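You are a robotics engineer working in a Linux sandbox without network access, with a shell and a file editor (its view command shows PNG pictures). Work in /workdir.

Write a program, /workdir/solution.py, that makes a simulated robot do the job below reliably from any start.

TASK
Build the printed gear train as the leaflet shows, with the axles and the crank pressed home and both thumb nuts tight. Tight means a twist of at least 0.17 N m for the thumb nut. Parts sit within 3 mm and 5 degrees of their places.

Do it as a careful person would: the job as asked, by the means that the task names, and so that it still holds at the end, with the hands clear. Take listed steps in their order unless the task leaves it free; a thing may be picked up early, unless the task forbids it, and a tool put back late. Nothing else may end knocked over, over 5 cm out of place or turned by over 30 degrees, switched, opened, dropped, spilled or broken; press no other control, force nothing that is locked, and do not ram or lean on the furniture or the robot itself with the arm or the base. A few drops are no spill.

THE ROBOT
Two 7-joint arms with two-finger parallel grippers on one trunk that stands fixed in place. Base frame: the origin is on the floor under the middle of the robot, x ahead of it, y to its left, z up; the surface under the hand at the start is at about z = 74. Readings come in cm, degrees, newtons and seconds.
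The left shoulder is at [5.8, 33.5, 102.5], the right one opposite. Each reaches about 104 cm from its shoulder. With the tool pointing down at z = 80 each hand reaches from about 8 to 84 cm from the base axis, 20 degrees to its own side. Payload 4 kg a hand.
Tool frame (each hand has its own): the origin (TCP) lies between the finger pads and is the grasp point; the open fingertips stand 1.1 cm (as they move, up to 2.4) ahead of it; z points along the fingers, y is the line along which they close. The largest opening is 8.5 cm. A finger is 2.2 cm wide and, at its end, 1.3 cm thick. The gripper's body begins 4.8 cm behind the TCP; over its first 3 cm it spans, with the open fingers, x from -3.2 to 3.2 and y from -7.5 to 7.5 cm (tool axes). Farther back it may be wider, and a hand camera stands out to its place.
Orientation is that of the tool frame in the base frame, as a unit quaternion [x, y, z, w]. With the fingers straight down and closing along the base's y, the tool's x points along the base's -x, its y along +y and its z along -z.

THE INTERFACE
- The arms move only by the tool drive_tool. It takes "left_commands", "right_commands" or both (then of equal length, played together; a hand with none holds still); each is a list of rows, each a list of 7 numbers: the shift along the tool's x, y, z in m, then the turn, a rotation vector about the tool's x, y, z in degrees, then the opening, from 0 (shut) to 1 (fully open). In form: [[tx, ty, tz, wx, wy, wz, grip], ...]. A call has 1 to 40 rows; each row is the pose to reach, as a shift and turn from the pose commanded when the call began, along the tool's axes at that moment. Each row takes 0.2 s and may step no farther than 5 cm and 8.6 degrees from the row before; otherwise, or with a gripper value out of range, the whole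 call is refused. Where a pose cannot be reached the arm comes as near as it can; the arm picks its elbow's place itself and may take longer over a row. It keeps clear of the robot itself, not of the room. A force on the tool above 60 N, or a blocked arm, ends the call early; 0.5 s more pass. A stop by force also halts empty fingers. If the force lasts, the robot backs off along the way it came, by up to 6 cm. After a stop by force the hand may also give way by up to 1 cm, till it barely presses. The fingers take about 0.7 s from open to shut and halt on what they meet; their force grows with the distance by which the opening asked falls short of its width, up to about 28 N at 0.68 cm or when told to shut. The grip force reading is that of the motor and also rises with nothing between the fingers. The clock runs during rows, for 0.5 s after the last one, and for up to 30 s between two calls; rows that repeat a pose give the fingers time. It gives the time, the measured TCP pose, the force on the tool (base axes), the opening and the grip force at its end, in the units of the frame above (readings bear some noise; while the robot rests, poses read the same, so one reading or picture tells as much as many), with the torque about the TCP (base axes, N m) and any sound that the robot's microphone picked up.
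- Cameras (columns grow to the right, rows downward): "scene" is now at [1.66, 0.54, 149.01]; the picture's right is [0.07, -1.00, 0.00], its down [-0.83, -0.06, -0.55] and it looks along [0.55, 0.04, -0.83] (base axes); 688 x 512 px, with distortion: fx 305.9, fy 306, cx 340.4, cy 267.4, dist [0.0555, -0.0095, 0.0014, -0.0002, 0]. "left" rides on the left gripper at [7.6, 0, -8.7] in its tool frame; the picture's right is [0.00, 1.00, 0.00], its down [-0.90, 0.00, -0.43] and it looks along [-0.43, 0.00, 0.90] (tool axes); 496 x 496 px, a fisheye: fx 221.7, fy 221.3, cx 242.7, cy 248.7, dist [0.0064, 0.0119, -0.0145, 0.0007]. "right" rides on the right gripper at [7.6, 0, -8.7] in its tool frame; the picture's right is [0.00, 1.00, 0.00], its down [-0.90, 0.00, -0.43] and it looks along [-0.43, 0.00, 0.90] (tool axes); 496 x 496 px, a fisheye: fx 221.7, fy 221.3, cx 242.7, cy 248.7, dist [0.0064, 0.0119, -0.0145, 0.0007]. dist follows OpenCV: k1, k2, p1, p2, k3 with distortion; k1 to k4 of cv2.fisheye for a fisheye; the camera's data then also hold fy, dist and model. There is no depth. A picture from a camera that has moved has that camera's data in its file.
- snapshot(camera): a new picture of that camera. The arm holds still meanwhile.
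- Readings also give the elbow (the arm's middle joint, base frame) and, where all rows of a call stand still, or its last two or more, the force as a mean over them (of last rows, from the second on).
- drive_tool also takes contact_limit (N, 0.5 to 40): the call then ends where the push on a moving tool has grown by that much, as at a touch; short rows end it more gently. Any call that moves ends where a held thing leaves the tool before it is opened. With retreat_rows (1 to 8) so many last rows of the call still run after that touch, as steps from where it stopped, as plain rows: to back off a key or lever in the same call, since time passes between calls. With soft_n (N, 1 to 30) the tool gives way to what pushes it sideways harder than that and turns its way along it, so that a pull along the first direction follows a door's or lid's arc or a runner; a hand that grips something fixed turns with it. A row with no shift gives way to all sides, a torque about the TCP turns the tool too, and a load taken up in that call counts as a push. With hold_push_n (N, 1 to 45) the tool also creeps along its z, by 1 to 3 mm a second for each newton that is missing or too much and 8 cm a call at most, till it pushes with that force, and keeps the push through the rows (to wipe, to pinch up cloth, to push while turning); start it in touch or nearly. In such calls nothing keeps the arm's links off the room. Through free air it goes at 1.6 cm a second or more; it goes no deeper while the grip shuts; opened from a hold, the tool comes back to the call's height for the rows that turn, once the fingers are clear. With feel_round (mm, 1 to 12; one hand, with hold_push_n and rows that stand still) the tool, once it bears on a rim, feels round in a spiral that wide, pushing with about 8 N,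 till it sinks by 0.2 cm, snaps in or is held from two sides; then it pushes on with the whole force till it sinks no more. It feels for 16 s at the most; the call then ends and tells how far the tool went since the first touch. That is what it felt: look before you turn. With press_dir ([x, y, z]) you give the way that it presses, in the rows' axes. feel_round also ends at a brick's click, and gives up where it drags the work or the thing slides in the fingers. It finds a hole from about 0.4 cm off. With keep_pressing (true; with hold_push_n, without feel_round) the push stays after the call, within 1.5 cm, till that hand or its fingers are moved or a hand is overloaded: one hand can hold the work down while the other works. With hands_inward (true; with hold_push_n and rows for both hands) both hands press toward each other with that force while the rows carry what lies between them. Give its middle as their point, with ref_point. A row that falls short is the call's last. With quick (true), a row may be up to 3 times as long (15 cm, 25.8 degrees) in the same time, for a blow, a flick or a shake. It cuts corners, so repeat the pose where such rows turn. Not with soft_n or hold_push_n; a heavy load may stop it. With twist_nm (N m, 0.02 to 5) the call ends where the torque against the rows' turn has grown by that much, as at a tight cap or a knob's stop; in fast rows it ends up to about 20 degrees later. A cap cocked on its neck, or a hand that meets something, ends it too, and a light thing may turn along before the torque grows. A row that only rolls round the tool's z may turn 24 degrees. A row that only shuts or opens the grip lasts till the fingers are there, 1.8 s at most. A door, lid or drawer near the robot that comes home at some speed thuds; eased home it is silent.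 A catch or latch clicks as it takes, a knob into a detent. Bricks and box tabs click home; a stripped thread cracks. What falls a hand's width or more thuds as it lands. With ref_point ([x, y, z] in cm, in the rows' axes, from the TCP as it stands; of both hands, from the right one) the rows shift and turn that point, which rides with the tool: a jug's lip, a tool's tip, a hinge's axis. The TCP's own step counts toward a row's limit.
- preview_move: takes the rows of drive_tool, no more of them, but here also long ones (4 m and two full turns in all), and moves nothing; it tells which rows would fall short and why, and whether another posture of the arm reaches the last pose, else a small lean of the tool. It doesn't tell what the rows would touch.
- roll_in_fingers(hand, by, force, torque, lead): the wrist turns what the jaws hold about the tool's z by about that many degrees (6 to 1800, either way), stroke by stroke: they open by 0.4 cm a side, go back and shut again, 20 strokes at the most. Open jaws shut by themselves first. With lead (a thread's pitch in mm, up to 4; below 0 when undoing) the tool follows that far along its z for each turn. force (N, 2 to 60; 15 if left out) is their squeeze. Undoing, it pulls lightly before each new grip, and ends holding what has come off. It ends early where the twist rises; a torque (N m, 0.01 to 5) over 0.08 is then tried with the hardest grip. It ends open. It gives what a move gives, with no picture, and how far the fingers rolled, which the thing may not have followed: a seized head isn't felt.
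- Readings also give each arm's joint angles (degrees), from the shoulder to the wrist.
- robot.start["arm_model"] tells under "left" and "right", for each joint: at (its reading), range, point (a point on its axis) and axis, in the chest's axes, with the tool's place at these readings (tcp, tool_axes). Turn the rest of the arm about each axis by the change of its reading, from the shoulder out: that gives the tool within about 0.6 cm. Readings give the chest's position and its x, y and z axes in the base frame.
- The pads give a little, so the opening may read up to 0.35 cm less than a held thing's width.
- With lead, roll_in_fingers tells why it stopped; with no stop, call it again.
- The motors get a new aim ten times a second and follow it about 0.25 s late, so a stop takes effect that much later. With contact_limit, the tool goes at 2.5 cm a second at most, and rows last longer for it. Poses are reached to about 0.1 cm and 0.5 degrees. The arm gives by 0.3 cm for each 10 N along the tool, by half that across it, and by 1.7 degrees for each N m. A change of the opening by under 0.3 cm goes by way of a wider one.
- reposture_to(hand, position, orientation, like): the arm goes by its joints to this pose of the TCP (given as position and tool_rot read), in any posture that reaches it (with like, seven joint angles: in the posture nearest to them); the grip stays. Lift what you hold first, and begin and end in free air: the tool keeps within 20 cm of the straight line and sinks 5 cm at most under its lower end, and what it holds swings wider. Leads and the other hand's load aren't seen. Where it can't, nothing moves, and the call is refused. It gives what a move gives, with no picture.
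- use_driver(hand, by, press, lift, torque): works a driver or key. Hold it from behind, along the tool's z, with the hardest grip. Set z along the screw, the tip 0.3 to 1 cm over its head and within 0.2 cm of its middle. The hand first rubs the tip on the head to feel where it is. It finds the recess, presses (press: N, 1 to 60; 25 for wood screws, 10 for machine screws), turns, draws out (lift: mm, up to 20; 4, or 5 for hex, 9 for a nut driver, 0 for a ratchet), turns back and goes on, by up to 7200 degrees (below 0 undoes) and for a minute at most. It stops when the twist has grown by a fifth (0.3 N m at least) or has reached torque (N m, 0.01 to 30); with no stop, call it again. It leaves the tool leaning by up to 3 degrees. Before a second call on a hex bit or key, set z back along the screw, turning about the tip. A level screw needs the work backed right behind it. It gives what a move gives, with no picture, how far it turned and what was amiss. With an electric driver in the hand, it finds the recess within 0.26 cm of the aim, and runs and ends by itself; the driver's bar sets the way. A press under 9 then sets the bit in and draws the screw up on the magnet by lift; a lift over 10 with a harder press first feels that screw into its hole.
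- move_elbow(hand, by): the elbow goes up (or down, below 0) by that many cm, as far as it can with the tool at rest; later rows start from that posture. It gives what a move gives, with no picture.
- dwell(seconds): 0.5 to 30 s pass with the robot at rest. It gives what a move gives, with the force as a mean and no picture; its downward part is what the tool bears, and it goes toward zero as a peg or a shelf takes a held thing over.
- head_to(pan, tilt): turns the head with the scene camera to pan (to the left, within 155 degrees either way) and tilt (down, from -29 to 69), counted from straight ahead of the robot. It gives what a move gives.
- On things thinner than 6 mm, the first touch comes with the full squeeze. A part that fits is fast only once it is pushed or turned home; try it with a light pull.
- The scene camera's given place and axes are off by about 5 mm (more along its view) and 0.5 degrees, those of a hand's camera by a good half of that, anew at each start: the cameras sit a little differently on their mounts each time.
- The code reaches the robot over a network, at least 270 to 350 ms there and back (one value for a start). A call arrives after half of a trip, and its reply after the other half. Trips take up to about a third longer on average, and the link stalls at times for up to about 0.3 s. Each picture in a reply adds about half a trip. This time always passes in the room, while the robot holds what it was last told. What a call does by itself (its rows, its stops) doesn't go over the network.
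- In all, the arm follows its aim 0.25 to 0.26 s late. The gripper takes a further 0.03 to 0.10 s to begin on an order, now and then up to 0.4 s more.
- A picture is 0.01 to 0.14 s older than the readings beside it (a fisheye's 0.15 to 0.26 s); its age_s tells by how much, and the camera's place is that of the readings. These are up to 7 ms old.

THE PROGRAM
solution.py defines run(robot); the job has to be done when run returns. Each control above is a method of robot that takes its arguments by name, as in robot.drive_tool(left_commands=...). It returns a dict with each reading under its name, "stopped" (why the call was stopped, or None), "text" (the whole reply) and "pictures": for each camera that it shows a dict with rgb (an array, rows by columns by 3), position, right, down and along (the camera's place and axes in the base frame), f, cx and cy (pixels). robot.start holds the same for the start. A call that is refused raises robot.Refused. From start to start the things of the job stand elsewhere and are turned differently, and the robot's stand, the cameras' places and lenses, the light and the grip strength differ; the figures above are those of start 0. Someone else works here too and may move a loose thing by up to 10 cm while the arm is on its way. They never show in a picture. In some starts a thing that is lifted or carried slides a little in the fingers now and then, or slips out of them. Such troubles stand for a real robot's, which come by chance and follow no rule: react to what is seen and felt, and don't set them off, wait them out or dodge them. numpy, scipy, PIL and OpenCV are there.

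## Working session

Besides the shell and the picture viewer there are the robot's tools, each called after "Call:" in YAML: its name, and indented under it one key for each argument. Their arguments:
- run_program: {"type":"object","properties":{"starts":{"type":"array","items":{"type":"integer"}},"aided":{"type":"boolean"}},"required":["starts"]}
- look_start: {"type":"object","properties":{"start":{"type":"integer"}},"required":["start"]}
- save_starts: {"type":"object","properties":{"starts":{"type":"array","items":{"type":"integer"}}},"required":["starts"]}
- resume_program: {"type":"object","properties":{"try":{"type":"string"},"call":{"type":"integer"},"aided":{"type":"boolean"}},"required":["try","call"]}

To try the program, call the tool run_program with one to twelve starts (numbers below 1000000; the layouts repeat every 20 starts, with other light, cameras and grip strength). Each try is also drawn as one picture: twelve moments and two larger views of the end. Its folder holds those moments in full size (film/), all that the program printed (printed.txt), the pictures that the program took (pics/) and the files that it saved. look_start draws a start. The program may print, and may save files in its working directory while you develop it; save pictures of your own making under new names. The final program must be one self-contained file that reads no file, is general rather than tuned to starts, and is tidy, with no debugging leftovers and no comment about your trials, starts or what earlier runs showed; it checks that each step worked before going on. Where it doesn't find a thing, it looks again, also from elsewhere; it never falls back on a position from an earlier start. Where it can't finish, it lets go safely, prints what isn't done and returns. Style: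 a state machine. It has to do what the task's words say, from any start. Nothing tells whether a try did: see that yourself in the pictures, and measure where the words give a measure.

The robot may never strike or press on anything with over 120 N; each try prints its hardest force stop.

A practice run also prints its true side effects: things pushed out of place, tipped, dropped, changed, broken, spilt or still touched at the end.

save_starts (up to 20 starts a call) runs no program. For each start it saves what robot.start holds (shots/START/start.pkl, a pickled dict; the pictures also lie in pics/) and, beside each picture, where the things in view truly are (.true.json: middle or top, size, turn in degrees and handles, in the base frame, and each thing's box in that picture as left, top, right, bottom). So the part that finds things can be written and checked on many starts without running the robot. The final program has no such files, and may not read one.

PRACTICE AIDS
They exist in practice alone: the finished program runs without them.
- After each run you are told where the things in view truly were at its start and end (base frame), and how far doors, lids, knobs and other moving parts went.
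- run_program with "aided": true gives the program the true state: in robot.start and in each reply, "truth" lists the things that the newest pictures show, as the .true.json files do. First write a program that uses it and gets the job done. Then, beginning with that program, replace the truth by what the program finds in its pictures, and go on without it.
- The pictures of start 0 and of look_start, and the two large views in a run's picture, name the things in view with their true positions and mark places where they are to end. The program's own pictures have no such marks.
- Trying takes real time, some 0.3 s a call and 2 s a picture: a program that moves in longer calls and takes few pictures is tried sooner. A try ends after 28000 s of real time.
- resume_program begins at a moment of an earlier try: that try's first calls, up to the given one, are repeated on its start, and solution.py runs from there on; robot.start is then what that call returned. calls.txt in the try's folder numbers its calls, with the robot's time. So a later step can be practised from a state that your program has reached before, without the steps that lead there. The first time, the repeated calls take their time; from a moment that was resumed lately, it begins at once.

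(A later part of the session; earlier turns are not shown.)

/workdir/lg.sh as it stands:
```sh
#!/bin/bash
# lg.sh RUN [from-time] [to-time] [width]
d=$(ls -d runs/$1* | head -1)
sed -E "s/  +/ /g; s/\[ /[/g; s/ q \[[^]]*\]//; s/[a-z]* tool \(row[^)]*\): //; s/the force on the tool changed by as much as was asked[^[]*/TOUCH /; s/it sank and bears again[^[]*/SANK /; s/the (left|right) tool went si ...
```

View /workdir/v/a.png

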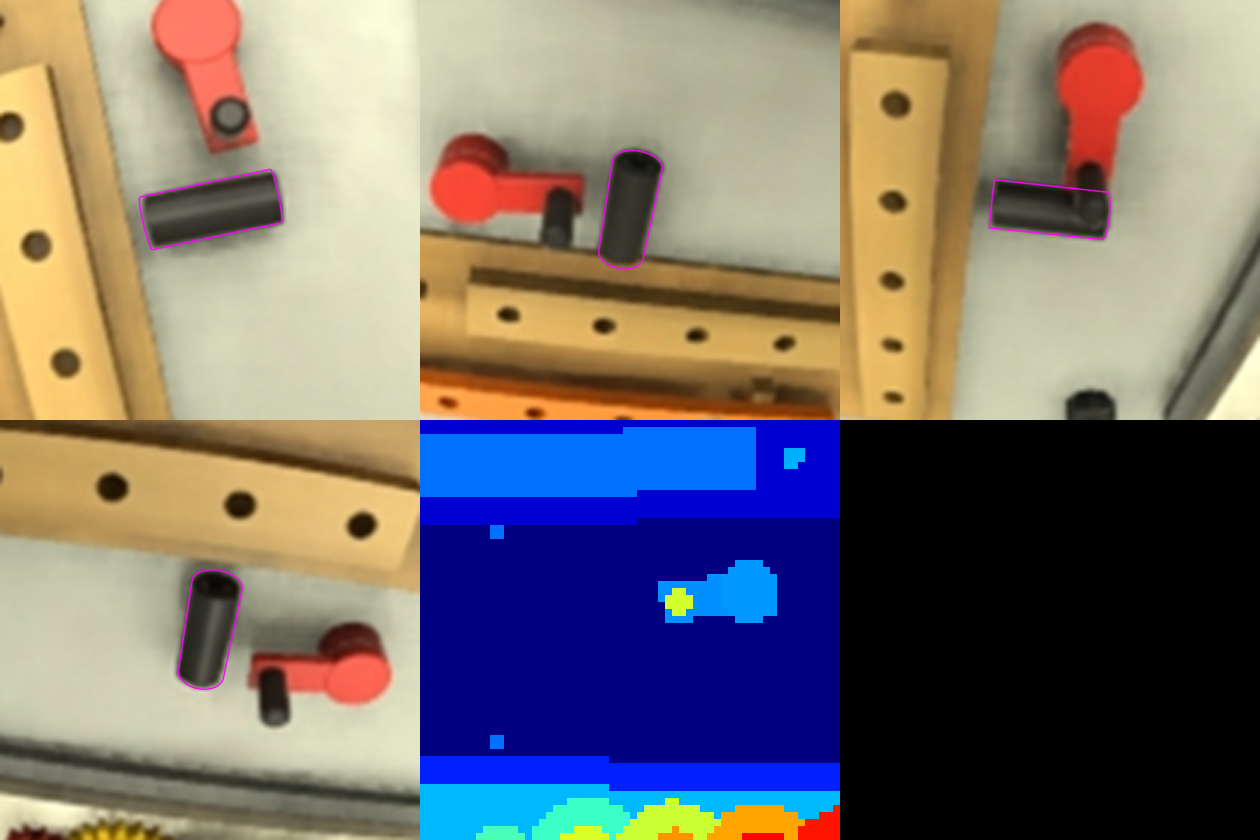

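```bash
cd /workdir && for a in "171 855 1010" "133 690 830" "146 768 930"; do set -- $a; echo "--- $1"; ./lg.sh 023_start$1 $2 $3 250 | grep -v "snap" | sed -n '/base \[/,/CHECK/p' | sed -E 's/stopped in row ([0-9]+) \([a-z ]*\): TOUCH/T\1/; s/true \[\]//' | cut -c1-140; done
```

```text
--- 171
 855.5 base [36.02 -7. 74. ] -89.97  held [-0.18 0.02 2.32] [0.14 179.91 -0. ] goal [36. -6.82 82.07]
 855.5 == lay_bridge bridge
 860.2 r 19 {cl: 2} [36.07 -6.83 83.93] F [-0.2 0.8 -0.9] M [-0.02 0.02 -0.05] w 2.19 
 869.1 r 40 [35.9 -6.8 83.55] F [0.8 -0.3 -1.5] M [-0.03 0.01 0.02] w 2.19 
 870.8 r 4 [35.93 -6.91 83.52] F [0.1 -0.6 -0.3] M [-0.01 -0.01 -0.07] w 2.19 
 872.2 r 3 [35.93 -6.9 83.51] F [0.6 -0.3 -0.7] M [-0.01 -0.01 0.02] w 2.19 
 874.1 r 21 {cl: 3} [35.99 -6.86 83.13] F [1.1 0.6 0.8] M [-0.07 0. 0.02] w 2.19 T5 
 883.0 r 40 [35.96 -6.85 83.08] F [0.7 0. 3.2] M [-0.26 0. 0.02] w 2.19 
 885.1 r 6 [36. -6.84 83.58] F [-0.6 0.1 -0.3] M [-0.02 -0.02 0.02] w 2.19 
 887.8 r 21 {cl: 3} [35.96 -6.85 83.13] F [-1. 0.4 1.2] M [-0.1 -0.01 0.03] w 2.19 T9 
 896.7 r 40 [36.06 -6.79 82.9 ] F [-0.1 -1.3 5.1] M [-0.39 -0.03 0.09] w 2.19 
 898.9 r 7 [36.05 -6.82 83.46] F [-0.4 0. -1.2] M [-0.01 -0.01 0.05] w 2.19 
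 901.0 r 20 {cl: 3} [36.07 -6.81 83.21] F [-0.4 -1.2 -0.8] M [0.02 -0.02 0.01] w 2.19 T6 
 909.9 r 40 [36. -6.8 82.85] F [0.4 0.2 3.9] M [-0.28 0. 0. ] w 2.19 
 911.6 r 12 {cl: 3} [36.03 -6.81 82.78] F [-0.3 -0.8 0.8] M [0.05 0.03 0.04] w 2.19 T4 
 920.5 r 40 [35.94 -6.84 82.77] F [1.2 0.5 1.6] M [-0.25 -0.08 -0.14] w 2.19 
 922.4 r 5 [36.02 -6.87 83.01] F [-0.3 0.2 -0.3] M [0.02 0. -0.04] w 2.19 
 924.3 r 15 {cl: 3} [35.99 -6.82 82.78] F [0.1 -0.3 -0.6] M [-0.07 -0.05 -0.02] w 2.19 T5 
 933.2 r 40 [36.01 -6.82 82.75] F [1.7 -1. 9.8] M [-0.17 -0.05 0.06] w 2.19 
 935.5 r 7 [36. -6.81 82.95] F [-0.4 -1.2 -0.1] M [0.03 -0.01 0. ] w 2.19 
 937.5 r 15 {cl: 3} [36.02 -6.83 82.8 ] F [-0.6 0.9 0. ] M [-0.04 -0.01 0.04] w 2.19 T6 
 946.4 r 40 [36.07 -6.82 82.77] F [1.1 -2.9 6.4] M [-0.05 0.02 0.11] w 2.19 
 948.9 r 8 [35.92 -6.81 83.16] F [2.5 -0.3 -1.4] M [0.02 -0.06 0.02] w 2.19 
 948.9 !! TROUBLE Trouble the bridge does not go down over the axles
 948.9 GAP lay_bridge bridge 1.09
 948.9 == recover bridge
 950.6 r 4 {cl: 6} [35.89 -6.77 84.73] F [-0.1 0.7 -0.5] M [0.01 -0.04 -0.01] w 2.19 
 950.6 == offer bridge
 952.4 r 4 [35.87 -6.83 86.34] F [-0.2 0.5 -0.9] M [-0.02 0.01 -0.04] w 2.19 
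 955.6 r 8 {cl: 4} [36.13 -6.87 84.71] F [0.8 -0.2 -0.7] M [0. 0. -0.01] w 2.19 
 956.7 r 1 [36.14 -6.85 84.73] F [-0.3 0.8 -0.4] M [0.01 0.01 0. ] w 2.19 
 957.8 r 1 [36. -6.97 84.74] F [0.8 0.4 0.3] M [0.01 0. -0.02] w 2.19 
 957.8 base [36.04 -6.97 74. ] -89.97  held [-0.16 0.03 2.32] [0.21 177.21 0. ] goal [36.01 -6.92 82.07]
 957.8 == lay_bridge bridge
 962.5 r 19 {cl: 2} [36.01 -7.03 83.7 ] F [0. 0.2 -0.1] M [-0.03 -0.01 0. ] w 2.19 
 971.4 r 40 [35.91 -7.01 83.39] F [-0.2 -0.3 -1. ] M [0.01 -0.08 -0.05] w 2.19 
 973.3 r 5 [35.98 -6.87 83.32] F [0.6 -2.1 0.5] M [0.02 0.02 -0.01] w 2.19 
 974.8 r 3 [35.98 -6.86 83.32] F [0.2 -1.3 -0.8] M [0. -0.01 0. ] w 2.19 
 976.6 r 18 {cl: 3} [35.95 -6.88 83.15] F [0.3 -0.4 0.4] M [-0.03 0.01 0.03] w 2.19 T5 
 985.5 r 40 [36.03 -6.87 82.93] F [-0.5 0.3 3.6] M [-0.28 -0.02 -0.01] w 2.19 
 987.6 r 6 [36.09 -6.9 83.25] F [0.5 -0.4 -0.5] M [-0.03 -0.02 0.06] w 2.19 
 989.6 r 19 {cl: 3} [36.09 -6.9 83.14] F [0.1 -0.2 0.3] M [0.08 -0.03 0.05] w 2.19 T5 
 998.5 r 40 [36.07 -6.88 82.89] F [0.8 -0.7 -0.5] M [-0.03 0. -0.01] w 2.19 
1000.7 r 7 [35.97 -6.89 83.41] F [-0.1 0.6 0. ] M [-0.02 -0.01 -0.01] w 2.19 
1002.7 r 20 {cl: 3} [35.92 -6.87 83.17] F [0.6 -0.2 0.9] M [0.06 0.01 0.01] w 2.19 T5 
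--- 133
 694.8 base [43.48 2.91 74. ] -96.77  held [-0.02 -0. 2.21] [180. -0.13 0.51] goal [43.47 2.91 81.96]
 694.8 == lay_bridge bridge
 699.2 l 18 {cl: 2} [43.51 2.88 83.8 ] F [-0.4 0. -0.4] M [-0.01 0. 0.01] w 2.18 
 708.0 l 40 [43.45 2.89 83.52] F [0.1 -0.6 -0.9] M [0.01 0.03 -0.01] w 2.18 
 709.8 l 5 [43.42 2.91 83.27] F [1.3 -0.5 -0.2] M [-0.02 0. 0. ] w 2.18 
 711.2 l 3 [43.43 2.9 83.28] F [0.9 0.1 -1.2] M [0. -0.02 0.02] w 2.18 
 713.2 l 20 {cl: 3} [43.53 2.9 83.12] F [0.1 -0.5 0.2] M [0.01 0. -0.02] w 2.18 T6 
 722.0 l 40 [43.49 2.9 83.1 ] F [1.2 1.6 6.2] M [-0.03 0.01 0.02] w 2.18 
 724.0 l 6 [43.45 2.87 83.44] F [1.1 0.4 -0.3] M [0.02 0. 0.01] w 2.18 
 726.0 l 21 {cl: 3} [43.43 2.89 83.13] F [0.2 0.5 1. ] M [-0.03 0.03 -0.06] w 2.18 T6 
 734.8 l 40 [43.47 2.94 83.12] F [-0.2 0.4 5.9] M [0.03 0. 0. ] w 2.18 
 737.0 l 7 [43.42 2.91 83.49] F [-0.5 0.1 -0.6] M [-0.03 -0.03 0.01] w 2.18 
 739.4 l 22 {cl: 3} [43.53 2.89 83.12] F [0.3 0.6 0.4] M [-0.01 -0.01 -0.01] w 2.18 T8 
 748.2 l 40 [43.5 2.93 83.1 ] F [-0.4 0.1 6.3] M [0.04 -0.01 0.02] w 2.18 
 750.6 l 8 [43.42 2.91 83.4 ] F [0.3 -0.7 -0.4] M [0.04 0.01 0.02] w 2.18 
 752.7 l 21 {cl: 3} [43.42 2.93 83.11] F [0.4 0.2 -0.5] M [-0.04 0. 0.01] w 2.18 T6 
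 761.5 l 40 [43.51 2.95 83.11] F [0. 0.1 5. ] M [0.06 -0.04 0. ] w 2.18 
 763.5 l 6 [43.48 2.94 83.41] F [0.3 0.2 -0.1] M [0. 0.02 0.02] w 2.18 
 765.9 l 21 {cl: 3} [43.49 2.92 83.12] F [-0.2 0.2 0.2] M [0. 0.02 0. ] w 2.18 T8 
 774.7 l 40 [43.5 2.91 83.1 ] F [0.4 -0.7 6.8] M [0.03 -0.04 0. ] w 2.18 
 776.9 l 7 [43.47 2.91 83.39] F [-0.5 -0.5 -0.6] M [0. 0. 0.] w 2.18 
 779.2 l 21 {cl: 3} [43.5 2.92 83.07] F [0.1 0.6 -0.5] M [0.03 0. 0. ] w 2.18 T8 
 788.0 l 40 [43.44 2.91 82.63] F [-0.7 -0.4 -0.9] M [0.02 -0.03 0. ] w 2.18 
 788.0 !! TROUBLE Trouble the bridge does not go down over the axles
 788.0 GAP lay_bridge bridge 0.67
 788.0 == recover bridge
 789.7 l 4 {cl: 6} [43.43 2.88 84.01] F [0.5 -0.3 -0.1] M [0. -0.01 0. ] w 2.18 
 789.7 == offer bridge
 791.5 l 5 [43.45 2.92 86.1 ] F [-0.8 0.1 0.4] M [-0.01 -0.02 -0.02] w 2.18 
 794.5 l 7 {cl: 4} [43.51 2.88 84.59] F [0.2 -0.7 0.4] M [-0.03 -0.01 0.03] w 2.18 
 794.5 base [43.45 2.89 74. ] -96.7  held [0. 0.03 2.21] [180. -0.09 0.34] goal [43.48 2.9 81.96]
 794.5 == lay_bridge bridge
 798.9 l 18 {cl: 2} [43.5 2.88 83.69] F [-0.4 1. -0.8] M [-0.01 0.01 0.01] w 2.18 
 807.7 l 40 [43.43 2.92 83.43] F [0.2 -1.2 0.3] M [-0.02 0.02 -0.01] w 2.18 
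 809.5 l 5 [43.45 2.93 83.15] F [0.7 0.6 -0.9] M [0.02 -0.01 0.02] w 2.18 
 810.9 l 3 [43.46 2.92 83.17] F [-1.5 -0.9 -0.4] M [0.01 -0.02 -0.03] w 2.18 
 814.8 l 18 {cl: 3} [43.53 2.87 82.13] F [0.8 -0.3 1.1] M [-0.05 0. 0.03] w 2.18 T16 
 814.8 GAP lay_bridge bridge 0.17
 814.8 == check bridge
 816.7 l 2 [43.44 2.87 82.1 ] F [0.2 -0.4 -0.5] M [-0.01 0. -0.02] w 3.21 
 818.1 l 3 [43.46 2.87 86.1 ] F [0.4 -0.6 -1. ] M [0.07 0.02 -0.01] w 3.21 
 818.1 CHECK bridge [0.15 117. ]
--- 146
 870.5 base [53.48 -11.87 74. ] -96.48  held [0.06 -0.01 2.25] [0.09 176.6 0.01] goal [53.47 -12.06 81.99]
 870.5 == lay_bridge bridge
 874.9 r 18 {cl: 2} [53.51 -12.05 83.75] F [-0.3 0.3 -0.1] M [-0.02 0.01 -0.01] w 2.19 
 883.8 r 40 [53.49 -12.08 83.51] F [0. 0.5 -0.7] M [0.04 -0.02 0.01] w 2.19 
 885.6 r 5 [53.42 -12.08 83.33] F [-0.2 0.2 -1.1] M [0. 0.02 0.03] w 2.19 
 887.0 r 3 [53.43 -12.07 83.32] F [-0.7 0.5 -0.5] M [-0.03 0.02 0.02] w 2.19 
 891.6 r 19 {cl: 3} [53.49 -12.01 82.03] F [0.8 0.1 -0.1] M [-0.02 0.02 0. ] w 2.19 T19 
 891.6 GAP lay_bridge bridge 0.04
 891.6 == check bridge
 893.1 r 2 [53.52 -12.04 82.03] F [0.5 0. 0. ] M [0.04 0.03 0.02] w 3.26 
 894.5 r 3 [53.43 -12.06 85.95] F [0. -0.5 -0.2] M [0.01 -0.01 0. ] w 3.26 
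 894.5 CHECK bridge [0.04 140. ]
 921.0 base [53.54 -11.87 74. ] -96.54  held [0.04 0. 2.67] [127.28 -127.28 0. ] goal [54.91 0.09 83.22]
 921.0 == enter thumb nut 1
 923.8 l 16 {cl: 2.5} [54.9 0.07 84.4 ] F [-0.7 -0.6 -0.6] M [0.02 0.02 0.04] w 2.36 T10 
```

```bash
cd /workdir; ls; wc -l src/*.py; cat mk.sh
```

```text
ba0.npy
ba0.py
bak
cam.py
dv.py
e1.py
ed.py
exp_data.py
explib.py
lg.sh
log.txt
mk.sh
mounts.pkl
orth.py
pics
pin.py
pr.sh
runs
sh.py
shots
shots.pks
solution.py
src
st.py
start0
t1.py
t10.py
t11.py
t12.py
t13.py
t14.py
t15.py
t16.py
t17.py
t18.py
t19.py
t2.py
t20.py
t21.py
t22.py
t23.py
t24.py
t25.py
t26.py
t27.py
t28.py
t29.py
t3.py
t30.py
t31.py
t32.py
t33.py
t34.py
t34h.py
t35.py
t36.py
t37.py
t38.py
t39.py
t4.py
t40.py
t41.py
t5.py
t6.py
t7.py
t8.py
t9.py
t_cal.py
tile.py
truth.py
v
    79 src/10_head.py
    54 src/15_shapes.py
    77 src/20_view.py
    75 src/25_parts.py
   361 src/30_fit.py
   373 src/40_bench.py
   153 src/50_hand.py
   176 src/60_plan.py
   523 src/70_job.py
    68 src/dev_bridge.py
    70 src/dev_common.py
    12 src/dev_drop.py
    10 src/dev_inj.py
    22 src/dev_nut.py
     2 src/dev_run.py
    41 src/dev_skel.py
    65 src/exp_carry.py
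    18 src/exp_move.py
  2179 total
#!/bin/bash
cat src/[0-9]*.py src/dev_common.py src/$1.py > solution.py && python3 -c "import ast;ast.parse(open('solution.py').read())"
```

```bash
cd /workdir; cat src/70_job.py
```

```text
NUT_TORQUE, TIGHT = 0.25, 0.17
PATIENCE = 14


class Job:
    """The state machine. Each state is a method that returns the next state."""

    def __init__(self, robot):
        self.robot, self.bench = robot, Bench()
        self.hands = [Hand(robot, "left"), Hand(robot, "right")]
        self.hand, self.calibrated = self.hands[0], False
        self.part = self.grasp = self.held = self.trouble = None
        self.tried, self.setbacks, self.surveys = [], 0, 0

    def run(self):
        state = self.prepare
        while state:
            try:
                state = state()
            except (Trouble, self.robot.Refused) as trouble:
                state = self.note(trouble)

    def note(self, trouble):
        print(f"Setback: {trouble}.")
        self.trouble, self.setbacks = trouble, self.setbacks + 1
        return self.recover if self.setbacks <= PATIENCE else self.give_up

    # Moving and looking

    def planner(self):
        return Planner(self.bench, self.hands, self.part)

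    def go(self, goal):
        if self.hand.flipped and not self.hand.holding:
            self.unwind()
        self.hand.travel(self.planner().way(self.hand, goal, self.held if self.hand.holding else None))

    def rise(self, level=TRAVEL):
        if self.hand.aim[2] < level - 0.3:
            self.hand.shift(UP * (level - self.hand.aim[2]), 1.5)

    def unwind(self):
        """Brings the arm back to its usual posture, well above the table."""
        if self.hand.flipped:
            self.hand.beyond_reach.clear()
        with suppress(OutOfReach):
            self.rise(TRAVEL + 11)
        self.hand.take_posture()

    def park(self, hand):
        self.hand = hand
        if np.linalg.norm(hand.aim - hand.parking.p) > 2:
            with suppress(OutOfReach):
                self.go(hand.parking)
            if np.abs(hand.reading("joint angles") - hand.PARKED_JOINTS).max() > 20:
                self.unwind()

    def use(self, hand):
        self.park(self.hands[1 - self.hands.index(hand)])
        self.hand = hand

    def look_from(self, poses):
        """A picture from the first of the poses that the hand can get to, in a list; empty if there is none."""
        hand, planner = self.hand, self.planner()
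        for pose in poses:
            if hand.strain(pose) + 9 * planner.crowding(pose, hand.opening) < 9:
                try:
                    self.go(pose)
                except OutOfReach:
                    hand.adopt()
                return [hand.look()]
        return []

    def look_down_on(self, point, beyond=0.0):
        """A picture from as nearly over the point as the hand can get, or from a little short of it."""
        rotation = self.grasp.tool.r
        yaw = self.hand.split(rotation)[1]
        choices = [[facing(yaw), rotation], *([facing(yaw + turn), facing(yaw - turn)] for turn in (45, 90, 135, 180))]
        views = self.look_from(Pose(at(point - share * r.apply(CAMERA_IN_TOOL + [beyond, 0, 0]), TRAVEL + lift), r)
                               for shares in ((1, 0.7, 0.4), (0,)) for rotations in choices
                               for lift in (0, 5) for share in shares for r in rotations)
        if not views:
            raise Absent(f"the {self.part.name} cannot be looked at")
        return views

    def look_around(self, point):
        """Slanting pictures of a point from as many sides as the hand can get to."""
        hand, views = self.hand, []
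        yaws = hand.side * np.arange(10, 290, 90)
        hand.opening = hand.FULL_OPENING
        for yaw in yaws if hand.side * hand.split(hand.turn)[1] < 145 else yaws[::-1]:
            rotations = [facing(yaw, pitch) for pitch in (15, 0, -15)]
            views += self.look_from(Pose(at(point + r.apply([2, 0, -7]), TRAVEL + lift), r) for lift in (0, 3) for r in rotations)
        return views

    def look_with_both(self, poses_of):
        views = []
        for hand in sorted(self.hands, key=lambda hand: hand is not self.hand):
            self.use(hand)
            hand.opening = hand.FULL_OPENING
            for pose in poses_of(hand):
                views += self.look_from([pose])
        return views

    def plan(self):
        planner = self.planner()
        self.grasp = planner.best_grasp(self.part.pose, self.tried)
        if self.grasp is None:
            raise Absent(f"no hand reaches the {self.part.name}")
        self.use(self.grasp.hand)
        self.hand.opening = planner.opening_for(self.grasp.tool, self.grasp.hold)[1]

    def hover(self):
        """Holds the open fingers just over the part."""
        tool, part = self.grasp.tool, self.part
        clearance = part.pose(part.points)[:, 2].max() + 1.2 - tool(gripper_points(round(self.hand.opening, 1)))[:, 2].min()
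        pose = Pose(tool.p + UP * clearance, tool.r)
        if np.linalg.norm(pose.p - self.hand.aim) > 0.5 or (pose.r * self.hand.turn.inv()).magnitude() > 0.05:
            self.go(pose)
        return pose

    def close_on(self, tool):
        """Lowers the open fingers to this pose and grips the part."""
        hand, width = self.hand, self.grasp.hold.width
        stopped = hand.follow([(Pose(tool.p + 0.5 * UP, tool.r), 0.5), (tool, 0.2)], contact_limit=4)
        if stopped and hand.position[2] > tool.p[2] + 0.3:
            raise Lost(f"the fingers met something beside the {self.part.name}")
        hand.set_opening(max(0.0, width - 0.9))
        if abs(hand.width - width) > 0.35:
            raise Lost(f"the fingers did not close on the {self.part.name}")
        hand.opening, hand.holding, self.part.handled = 0.0, True, True

    def lift_clear(self):
        """Lifts the held part a little, or off the post that it is on, without tugging. Returns whether it came."""
        hand, points = self.hand, self.hand.pose(self.held(self.part.points))
        planner = self.planner()
        level = hand.aim[2] + np.clip(planner.overlap(planner.near, points) + 0.4, 1.3, 6.5)
        for _ in range(3):
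            if not hand.shift(UP * (level - hand.aim[2]), 0.4, contact_limit=6):
                return True
        return False

    def let_go(self):
        self.hand.set_opening(self.grasp.hold.width + 1.1)
        self.rise(TRAVEL + 2.5 * (self.part.kind == "crank"))

    def raised(self, by, turn=0.0, aside=(0, 0)):
        """The tool's pose with the part so far above its seat, turned about its axis and shifted aside."""
        seat = self.bench.base * self.part.seat
        return seat * Pose(at(aside, by), spin(turn)) * seat.inverse() * self.goal

    def gap(self):
        """How far the held part still is from its seat."""
        return float(self.hand.position[2] - self.goal.p[2])

    def mouth(self):
        """How far the part is from its seat when it meets its post."""
        return self.part.entry - self.part.seat.p[2]

    def slide(self, stages, limit, turn=0.0):
        """Moves the part along its post through (level, cm a row) stages, giving way to the post's sideways push.

        Returns why it stopped, or None."""
        hand = self.hand
        self.goal = Pose(at(hand.position + 0.02 * hand.force, self.goal.p[2]), self.goal.r)
        return hand.follow([(self.raised(level, turn), pace) for level, pace in stages], contact_limit=limit)

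    def stir(self, top, bottom, radius, turn=0.0):
        """Lowers the part a little in a widening spiral, so that posts find their holes."""
        share, angle = np.arange(1, 41) / 40, np.arange(40) * np.pi / 4
        width = np.minimum(np.minimum(1.0, 1.15 * share), 8 * (1 - share))
        self.hand.play([self.raised(top + (bottom - top) * t, turn * w * np.sin(0.37 * a), radius * w * np.array([np.cos(a), np.sin(a)]))
                        for t, a, w in zip(share, angle, width)])

    # Finding and taking

    def prepare(self):
        for hand in self.hands:
            hand.take_posture()
        return self.survey

    def survey(self):
        """Looks over the whole table and finds the base, the rack and the parts that are still loose."""
        bench, part, aside = self.bench, self.part, (0, 5, -5)[self.surveys % 3]
        self.surveys += 1

        def row(hand, x):
            return [Pose((x, hand.side * (y - aside), 96), facing(hand.side * 20, 8)) for y in (35, 12)]

        def round_base(hand):
            turns = [(hand.side * yaw, pitch) for yaw, pitch in ((20, 22), (20, 0), (110, 0), (200, 0), (200, -22))]
            return [Pose(at(bench.base.p + facing(yaw).apply([0.3 * pitch, 0, 0]) - facing(yaw, pitch).apply(CAMERA_IN_TOOL), 89),
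                         facing(yaw, pitch)) for yaw, pitch in (turns[1::2] if self.calibrated else turns)]

        views = []
        if part and part.handled:
            part.trail = [part.pose(part.middle)] + part.trail[-3:] if part.pose else part.trail[1:] + part.trail[:1]
            views += self.look_around(part.trail[0])
        views += self.look_with_both(lambda hand: row(hand, 45))
        guess = bench.find_base(views)
        bench.base = bench.base or guess
        views += self.look_with_both(lambda hand: row(hand, min(bench.base.p[0] + 21, 68)) + round_base(hand))
        if not self.calibrated:
            base, agreeing = calibrate(self.hands, views, bench.BASE_RIM, bench.base)
            bench.base, self.calibrated = Pose(at(base.p, TABLE), base.r), agreeing > 0.75
            if not self.calibrated:
                bench.base = None
                raise Lost("the pictures of the base do not agree")
        bench.follow_base(views, [guess])
        bench.find_loose(views)
        return self.choose

    def choose(self):
        """Takes the next step of the leaflet."""
        part = next((part for part in self.bench.parts if not part.fitted), None)
        if part is None:
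            return self.finish
        if part is not self.part:
            self.part, self.tried, self.setbacks = part, [], 0
        if part.entered:
            return self.resume
        if part.pose is None:
            raise Lost(f"the {part.name} is nowhere to be seen")
        return self.find

    def find(self):
        """Looks at the part from close by to learn exactly how it stands."""
        part = self.part
        self.plan()
        if part.kind == "bridge":
            return self.find_bridge
        if part.kind == "axle":
            return self.find_axle if part.pose.tilt < 4 else self.find_fallen_axle
        standing = part.pose.tilt < 4 and abs(part.pose.p[2] - TABLE) < 0.1
        return self.find_standing if standing and not self.tried else self.inspect

    def find_axle(self):
        part = self.part
        top = part.pose(2 * part.middle)
        tops = axle_tops(self.look_down_on(top, 1.5), top, 1.5)
        if not tops:
            part.handled = True
            raise Lost(f"{part.name} does not stand where it was")
        part.pose = Pose(tops[0][0] - 2 * part.middle)
        return self.pick

    def find_fallen_axle(self):
        part = self.part
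        point = part.pose(part.middle)
        found = self.bench.stray_axles(part, self.look_down_on(point) + self.look_around(point), point, 4.5)
        pose, score = max(found, key=lambda match: match[1], default=(None, 0.0))
        if score < 0.52:
            raise Absent(f"{part.name} does not lie where it was taken to be")
        part.pose = pose
        return self.find if pose.tilt < 4 else self.pick

    def find_bridge(self):
        part = self.part
        views = self.look_down_on(part.pose([4, 0, 0])) + self.look_down_on(part.pose([AXLE_X[0], 0, 0]))
        part.pose = self.bench.measure_bridge(views + (self.look_around(part.pose.p) if part.handled else []), part.pose)
        return self.pick

    def find_standing(self):
        bench, part = self.bench, self.part
        views = self.look_down_on(part.pose(part.middle))
        pose, overlap = bench.match(part, views, part.pose(part.middle))
        if overlap < 0.45:
            raise Absent(f"the {part.name} is not where it was")
        part.pose = pose
        if overlap < 0.75 or pose.tilt > 4:
            return self.inspect
        self.plan()
        self.hover()
        views.append(self.hand.look())
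        sliding = [X, Y] if part.round else [X, Y, YAW]
        free, overlaps = fit_outline(views, part, pose, sliding + [Z], reach=0.3)
        if overlaps[1] < 0.3:
            self.tried.append(self.grasp)
            raise Lost(f"the {part.name} has moved")
        if min(overlaps) < 0.75 or abs(free.p[2] - TABLE) > 0.25:
            return self.inspect
        part.pose = fit_outline(views, part, pose, sliding, reach=0.2)[0]
        return self.pick

    def inspect(self):
        """Looks from all sides at a part that may lie, lean, or sit on its post."""
        bench, part = self.bench, self.part
        point = part.pose(part.middle)
        pose, overlap = bench.examine(part, self.look_down_on(point) + self.look_around(point), point)
        offset = pose(part.middle) - (bench.base * part.seat)(part.middle)
        on_post = np.linalg.norm(offset[:2]) < 0.45 and min(pose.tilt, 180 - pose.tilt * part.reversible) < 15
        if overlap < (0.45 if on_post else 0.62 if part.handled and np.linalg.norm(offset) < 18 else 0.72):
            raise Absent(f"the {part.name} is not where it was taken to be")
        part.pose, driven = pose, part.kind in ("nut", "crank")
        part.fitted = on_post and abs(offset[2]) < (0.8 if part.kind == "spacer" else 0.42) and (part.felt_home or not driven)
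        part.entered = on_post and driven and not part.fitted and offset[2] < self.mouth() - 0.3
        return self.choose if part.entered or part.fitted else self.pick

    def pick(self):
        self.plan()
        hand, part, grasp = self.hand, self.part, self.grasp
        self.tried.append(grasp)
        part.trail, part.felt_home = [part.pose(part.middle), (self.bench.base * part.seat)(part.middle)], False
        hand.settle(self.hover(), 0.13)
        self.close_on(grasp.tool)
        self.held = hand.pose.inverse() * grasp.tool * grasp.held
        self.held = Pose(self.held.p * [1, 0, 1] + grasp.held.p * [0, 1, 0], grasp.held.r)
        if not self.lift_clear():
            hand.holding = False
            raise Lost(f"the {part.name} does not come free")
        return self.offer if grasp.direct else self.set_down

    def set_down(self):
        """Stands the part on a free place, from where it can be taken in a better way."""
        hand, part = self.hand, self.part
        pose = self.planner().rest_for(self.grasp, self.held)
        tool = pose * self.held.inverse()
        self.go(Pose(tool.p + part.leeway * UP, tool.r))
        hand.follow([(Pose(tool.p - 0.8 * UP, tool.r), 0.1)], contact_limit=2)
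        place = hand.pose(self.held(part.middle))
        part.pose = part.resting(place, spin(pose.yaw) if self.grasp.rights else pose.r)
        self.tried = [self.grasp] * (self.grasp.tilt_left > 1)
        self.let_go()
        return self.survey if self.grasp.direct else self.find

    # Fitting

    def offer(self):
        """Carries the part to the base, measures both once more, and holds it just over its place."""
        bench, hand, part = self.bench, self.hand, self.part
        self.goal = self.planner().over_seat(hand, self.held)[1]
        self.go(self.raised(self.mouth() + part.leeway))
        if abs(hand.width - self.grasp.hold.width) > 0.35:
            raise Slid(f"the {part.name} has turned in the fingers")
        view = hand.look()
        self.held = bench.in_hand(part, view, self.held)
        bench.follow_base([view.without([(view.tool * self.held)(solid) for solid in part.solids])])
        self.goal = self.planner().over_seat(hand, self.held)[1]
        if hand.follow([(self.raised(self.mouth() + 0.5), 0.22)], contact_limit=4) and self.gap() > self.mouth() + 0.55:
            raise Slid(f"the {part.name} has slid down in the fingers")
        hand.settle(self.raised(self.mouth() + 0.5))
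        return self.lay_bridge if part.kind == "bridge" else self.enter

    def enter(self):
        """Lowers the part onto its post or into its hole, feeling for the way if it lands on the rim."""
        hand, part, mouth = self.hand, self.part, self.mouth()
        hand.follow([(self.raised(0.3 if part.kind == "nut" else mouth - 0.45), 0.1)], contact_limit=2.5)
        if part.pressed or self.gap() > mouth - 0.33:
            hand.stay(4, hold_push_n=17 if part.pressed else 3 if part.kind == "gear" else 5, feel_round=4)
        if self.gap() > mouth - 0.33 and not hand.snapped:
            raise Trouble(f"the {part.name} does not go in")
        part.entered = part.pressed or part.kind == "nut"
        if part.pressed:
            return self.check if hand.snapped and abs(self.gap()) < 0.3 else self.press
        return self.screw if part.kind == "nut" else self.lower

    def lower(self):
        """Slides the part down its post. A gear that lands on teeth is lifted and turned a little."""
        gear, turn = self.part.kind == "gear", 0.0
        above = 1.15 if gear else 0.5
        for _ in range(3):
            if self.gap() > above + 0.1 and self.slide([(above, 0.35)], 5):
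                self.stir(self.gap() - 0.05, self.gap() - 0.2, 0.14)
        for next_turn in (9.0, 4.5, -4.5, 6.7, 2.2, -2.2, -6.7, 0.0):
            if self.gap() > 0.12:
                self.slide([stage for stage in ((0.6, 0.07), (-0.2, 0.13)) if stage[0] < self.gap()], 2.8, turn)
            if not gear or not 0.35 < self.gap() < 1.5:
                break
            if all(self.slide([(1.25, 0.1)], 4.5, turn) for _ in range(2)) and self.gap() < 1.0:
                break
            self.hand.follow([(self.raised(1.25, next_turn), 0.3)])
            turn = next_turn
        return self.check

    def lay_bridge(self):
        """Works the bridge over the studs and the pinion, and then over the axles."""
        hand, mouth = self.hand, self.mouth()
        hand.follow([(self.raised(mouth - 0.4), 0.05)], contact_limit=2)
        level = min(self.gap(), mouth + 0.15)
        for attempt in range(4):
            self.stir(level - 0.1 - 0.05 * attempt, level - 0.3 - 0.05 * attempt, 0.2 + 0.06 * attempt, 0.3 * attempt)
            hand.follow([(self.raised(level - 0.5), 0.05)])
            hand.stay(3)
            if np.linalg.norm(hand.moment[:2]) < 0.12 and hand.force[2] < 1.5:
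                break
        for attempt in range(6):
            hand.follow([(self.raised(-0.2), 0.08)], contact_limit=3)
            if self.gap() < 0.42:
                return self.check
            level, push = self.gap(), 0.08 * (attempt % 3)
            self.stir(level - 0.1 - push, level - 0.3 - push, 0.22 + 0.02 * attempt)
            if self.gap() > level - 0.3:
                hand.follow([(self.raised(level + 0.3), 0.1)])
        raise Trouble("the bridge does not go down over the axles")

    def resume(self):
        """Goes back to a part that is on its place but not home yet."""
        part = self.part
        part.pose = self.bench.base * part.seat
        self.plan()
        self.goal = self.grasp.tool
        self.hover()
        if part.kind != "nut":
            return self.press
        part.entered = False
        self.close_on(self.raised(0.2))
        part.entered = True
        return self.screw

    def press(self):
        """Presses a part that has entered home with the closed fingertips."""
        hand, part = self.hand, self.part
        top = self.bench.base(part.seat.p + UP * part.painted[0][:, 2].max()) + UP * tip_length(0)
        self.let_go()
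        hand.set_opening(0)
        hand.follow([(Pose(top + 1.8 * UP, hand.turn), 0.6)], contact_limit=4)
        hand.follow([(Pose(top - 0.3 * UP, hand.turn), 0.15)], contact_limit=3)
        hand.stay(8, hold_push_n=30)
        short = hand.position[2] - top[2]
        self.rise(TRAVEL + 2.5)
        if abs(short) > 0.25:
            part.entered = short > 0 and self.setbacks % 3 < 2
            raise Trouble(f"the {part.name} does not go home")
        return self.check

    def screw(self):
        """Runs the thumb nut down its stud till it bears."""
        hand = self.hand
        for _ in range(8):
            if not hand.holding:
                hand.follow([(self.raised(0.2), 0.2)], contact_limit=4)
            stopped = hand.roll(720, NUT_TORQUE)
            if stopped and ("torque" in stopped or "too hard" in stopped):
                return self.tighten
            if stopped:
                break
        self.part.pose, self.part.entered = self.bench.base * self.part.seat, False
        raise Misplaced(f"the {self.part.name} does not run down")

    def tighten(self):
        """Turns the nut on with the hardest grip and measures the twist that it bears."""
        hand, twists = self.hand, []
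        for _ in range(3):
            hand.follow([(self.raised(0.1), 0.2)], contact_limit=4)
            hand.set_opening(0)
            for _ in range(9):
                hand.play([Pose(hand.aim, spin(-turn) * hand.turn) for turn in np.linspace(1.75, 7.0, 4)])
                twists.append(hand.moment[2])
                if len(twists) > 5 and sorted(twists)[-3] > TIGHT and np.mean(twists[-6:]) > 0.6 * TIGHT:
                    self.twists = twists
                    return self.check
            hand.set_opening(3.5)
        raise Trouble(f"the {self.part.name} does not come tight")

    def check(self):
        """Lets go and looks whether the part sits on its seat."""
        bench, hand, part = self.bench, self.hand, self.part
        self.let_go()
        part.pose, part.felt_home = bench.base * part.seat, part.entered
        if part.kind == "nut":
            hand.follow([(Pose(hand.aim, self.goal.r), 1.0)])
        if part.kind != "axle":
            view = hand.look()
            with suppress(Lost):
                bench.follow_base([view.without([part.pose(solid) for solid in part.solids])])
            if not bench.is_seated(part, view):
                raise Misplaced(f"the {part.name} is not on its seat")
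        part.entered, part.fitted = False, True
        for axle in bench.of_kind("axle")[1:]:
            if hand.tugged and axle is not part and axle.seat.p[0] == part.seat.p[0] and part.entry == AXLE_TOP:
                axle.fitted, axle.entered = False, True
        hand.tugged = False
        return self.choose

    # Setbacks and the end

    def recover(self):
        """Draws the hand back and decides where to go on."""
        hand, part, trouble = self.hand, self.part, self.trouble
        if hand.holding:
            self.lift_clear()
            if hand.flipped and isinstance(trouble, OutOfReach):
                self.unwind()
            retry = self.grasp.direct and self.setbacks % 3 and not isinstance(trouble, (Slid, Lost))
            return self.offer if retry else self.set_down
        if isinstance(trouble, Absent) or type(trouble) is Lost and part and part.kind == "axle" and part.pose:
            self.bench.dismissed.append((part.kind, part.pose(part.middle)))
        if isinstance(trouble, Absent):
            part.pose = None
        if isinstance(trouble, Slipped):
            part.pose, part.entered = part.resting(hand.position, part.pose.r), False
        else:
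            hand.set_opening(max(hand.width, self.grasp.hold.width if self.grasp else 0) + 1.1)
        self.rise()
        return self.inspect if isinstance(trouble, Misplaced) and part.kind != "bridge" else self.survey

    def leave_here(self):
        self.hand.shift(UP * (TABLE - self.hand.aim[2]), 0.3, contact_limit=2)
        self.let_go()

    def clear_hands(self):
        for hand in sorted(self.hands, key=lambda hand: hand is not self.hand):
            with suppress(Trouble, self.robot.Refused):
                self.park(hand)

    def give_up(self):
        """Puts down what is held, clears the hands and tells what is left to do."""
        for step in (self.set_down, self.leave_here):
            if self.hand.holding:
                with suppress(Trouble, self.robot.Refused):
                    step()
        self.clear_hands()
        print("Not done:", ", ".join(part.name for part in self.bench.parts if not part.fitted))

    def finish(self):
        self.clear_hands()
        print("The gear train is built.")


def run(robot):
    Job(robot).run()
```

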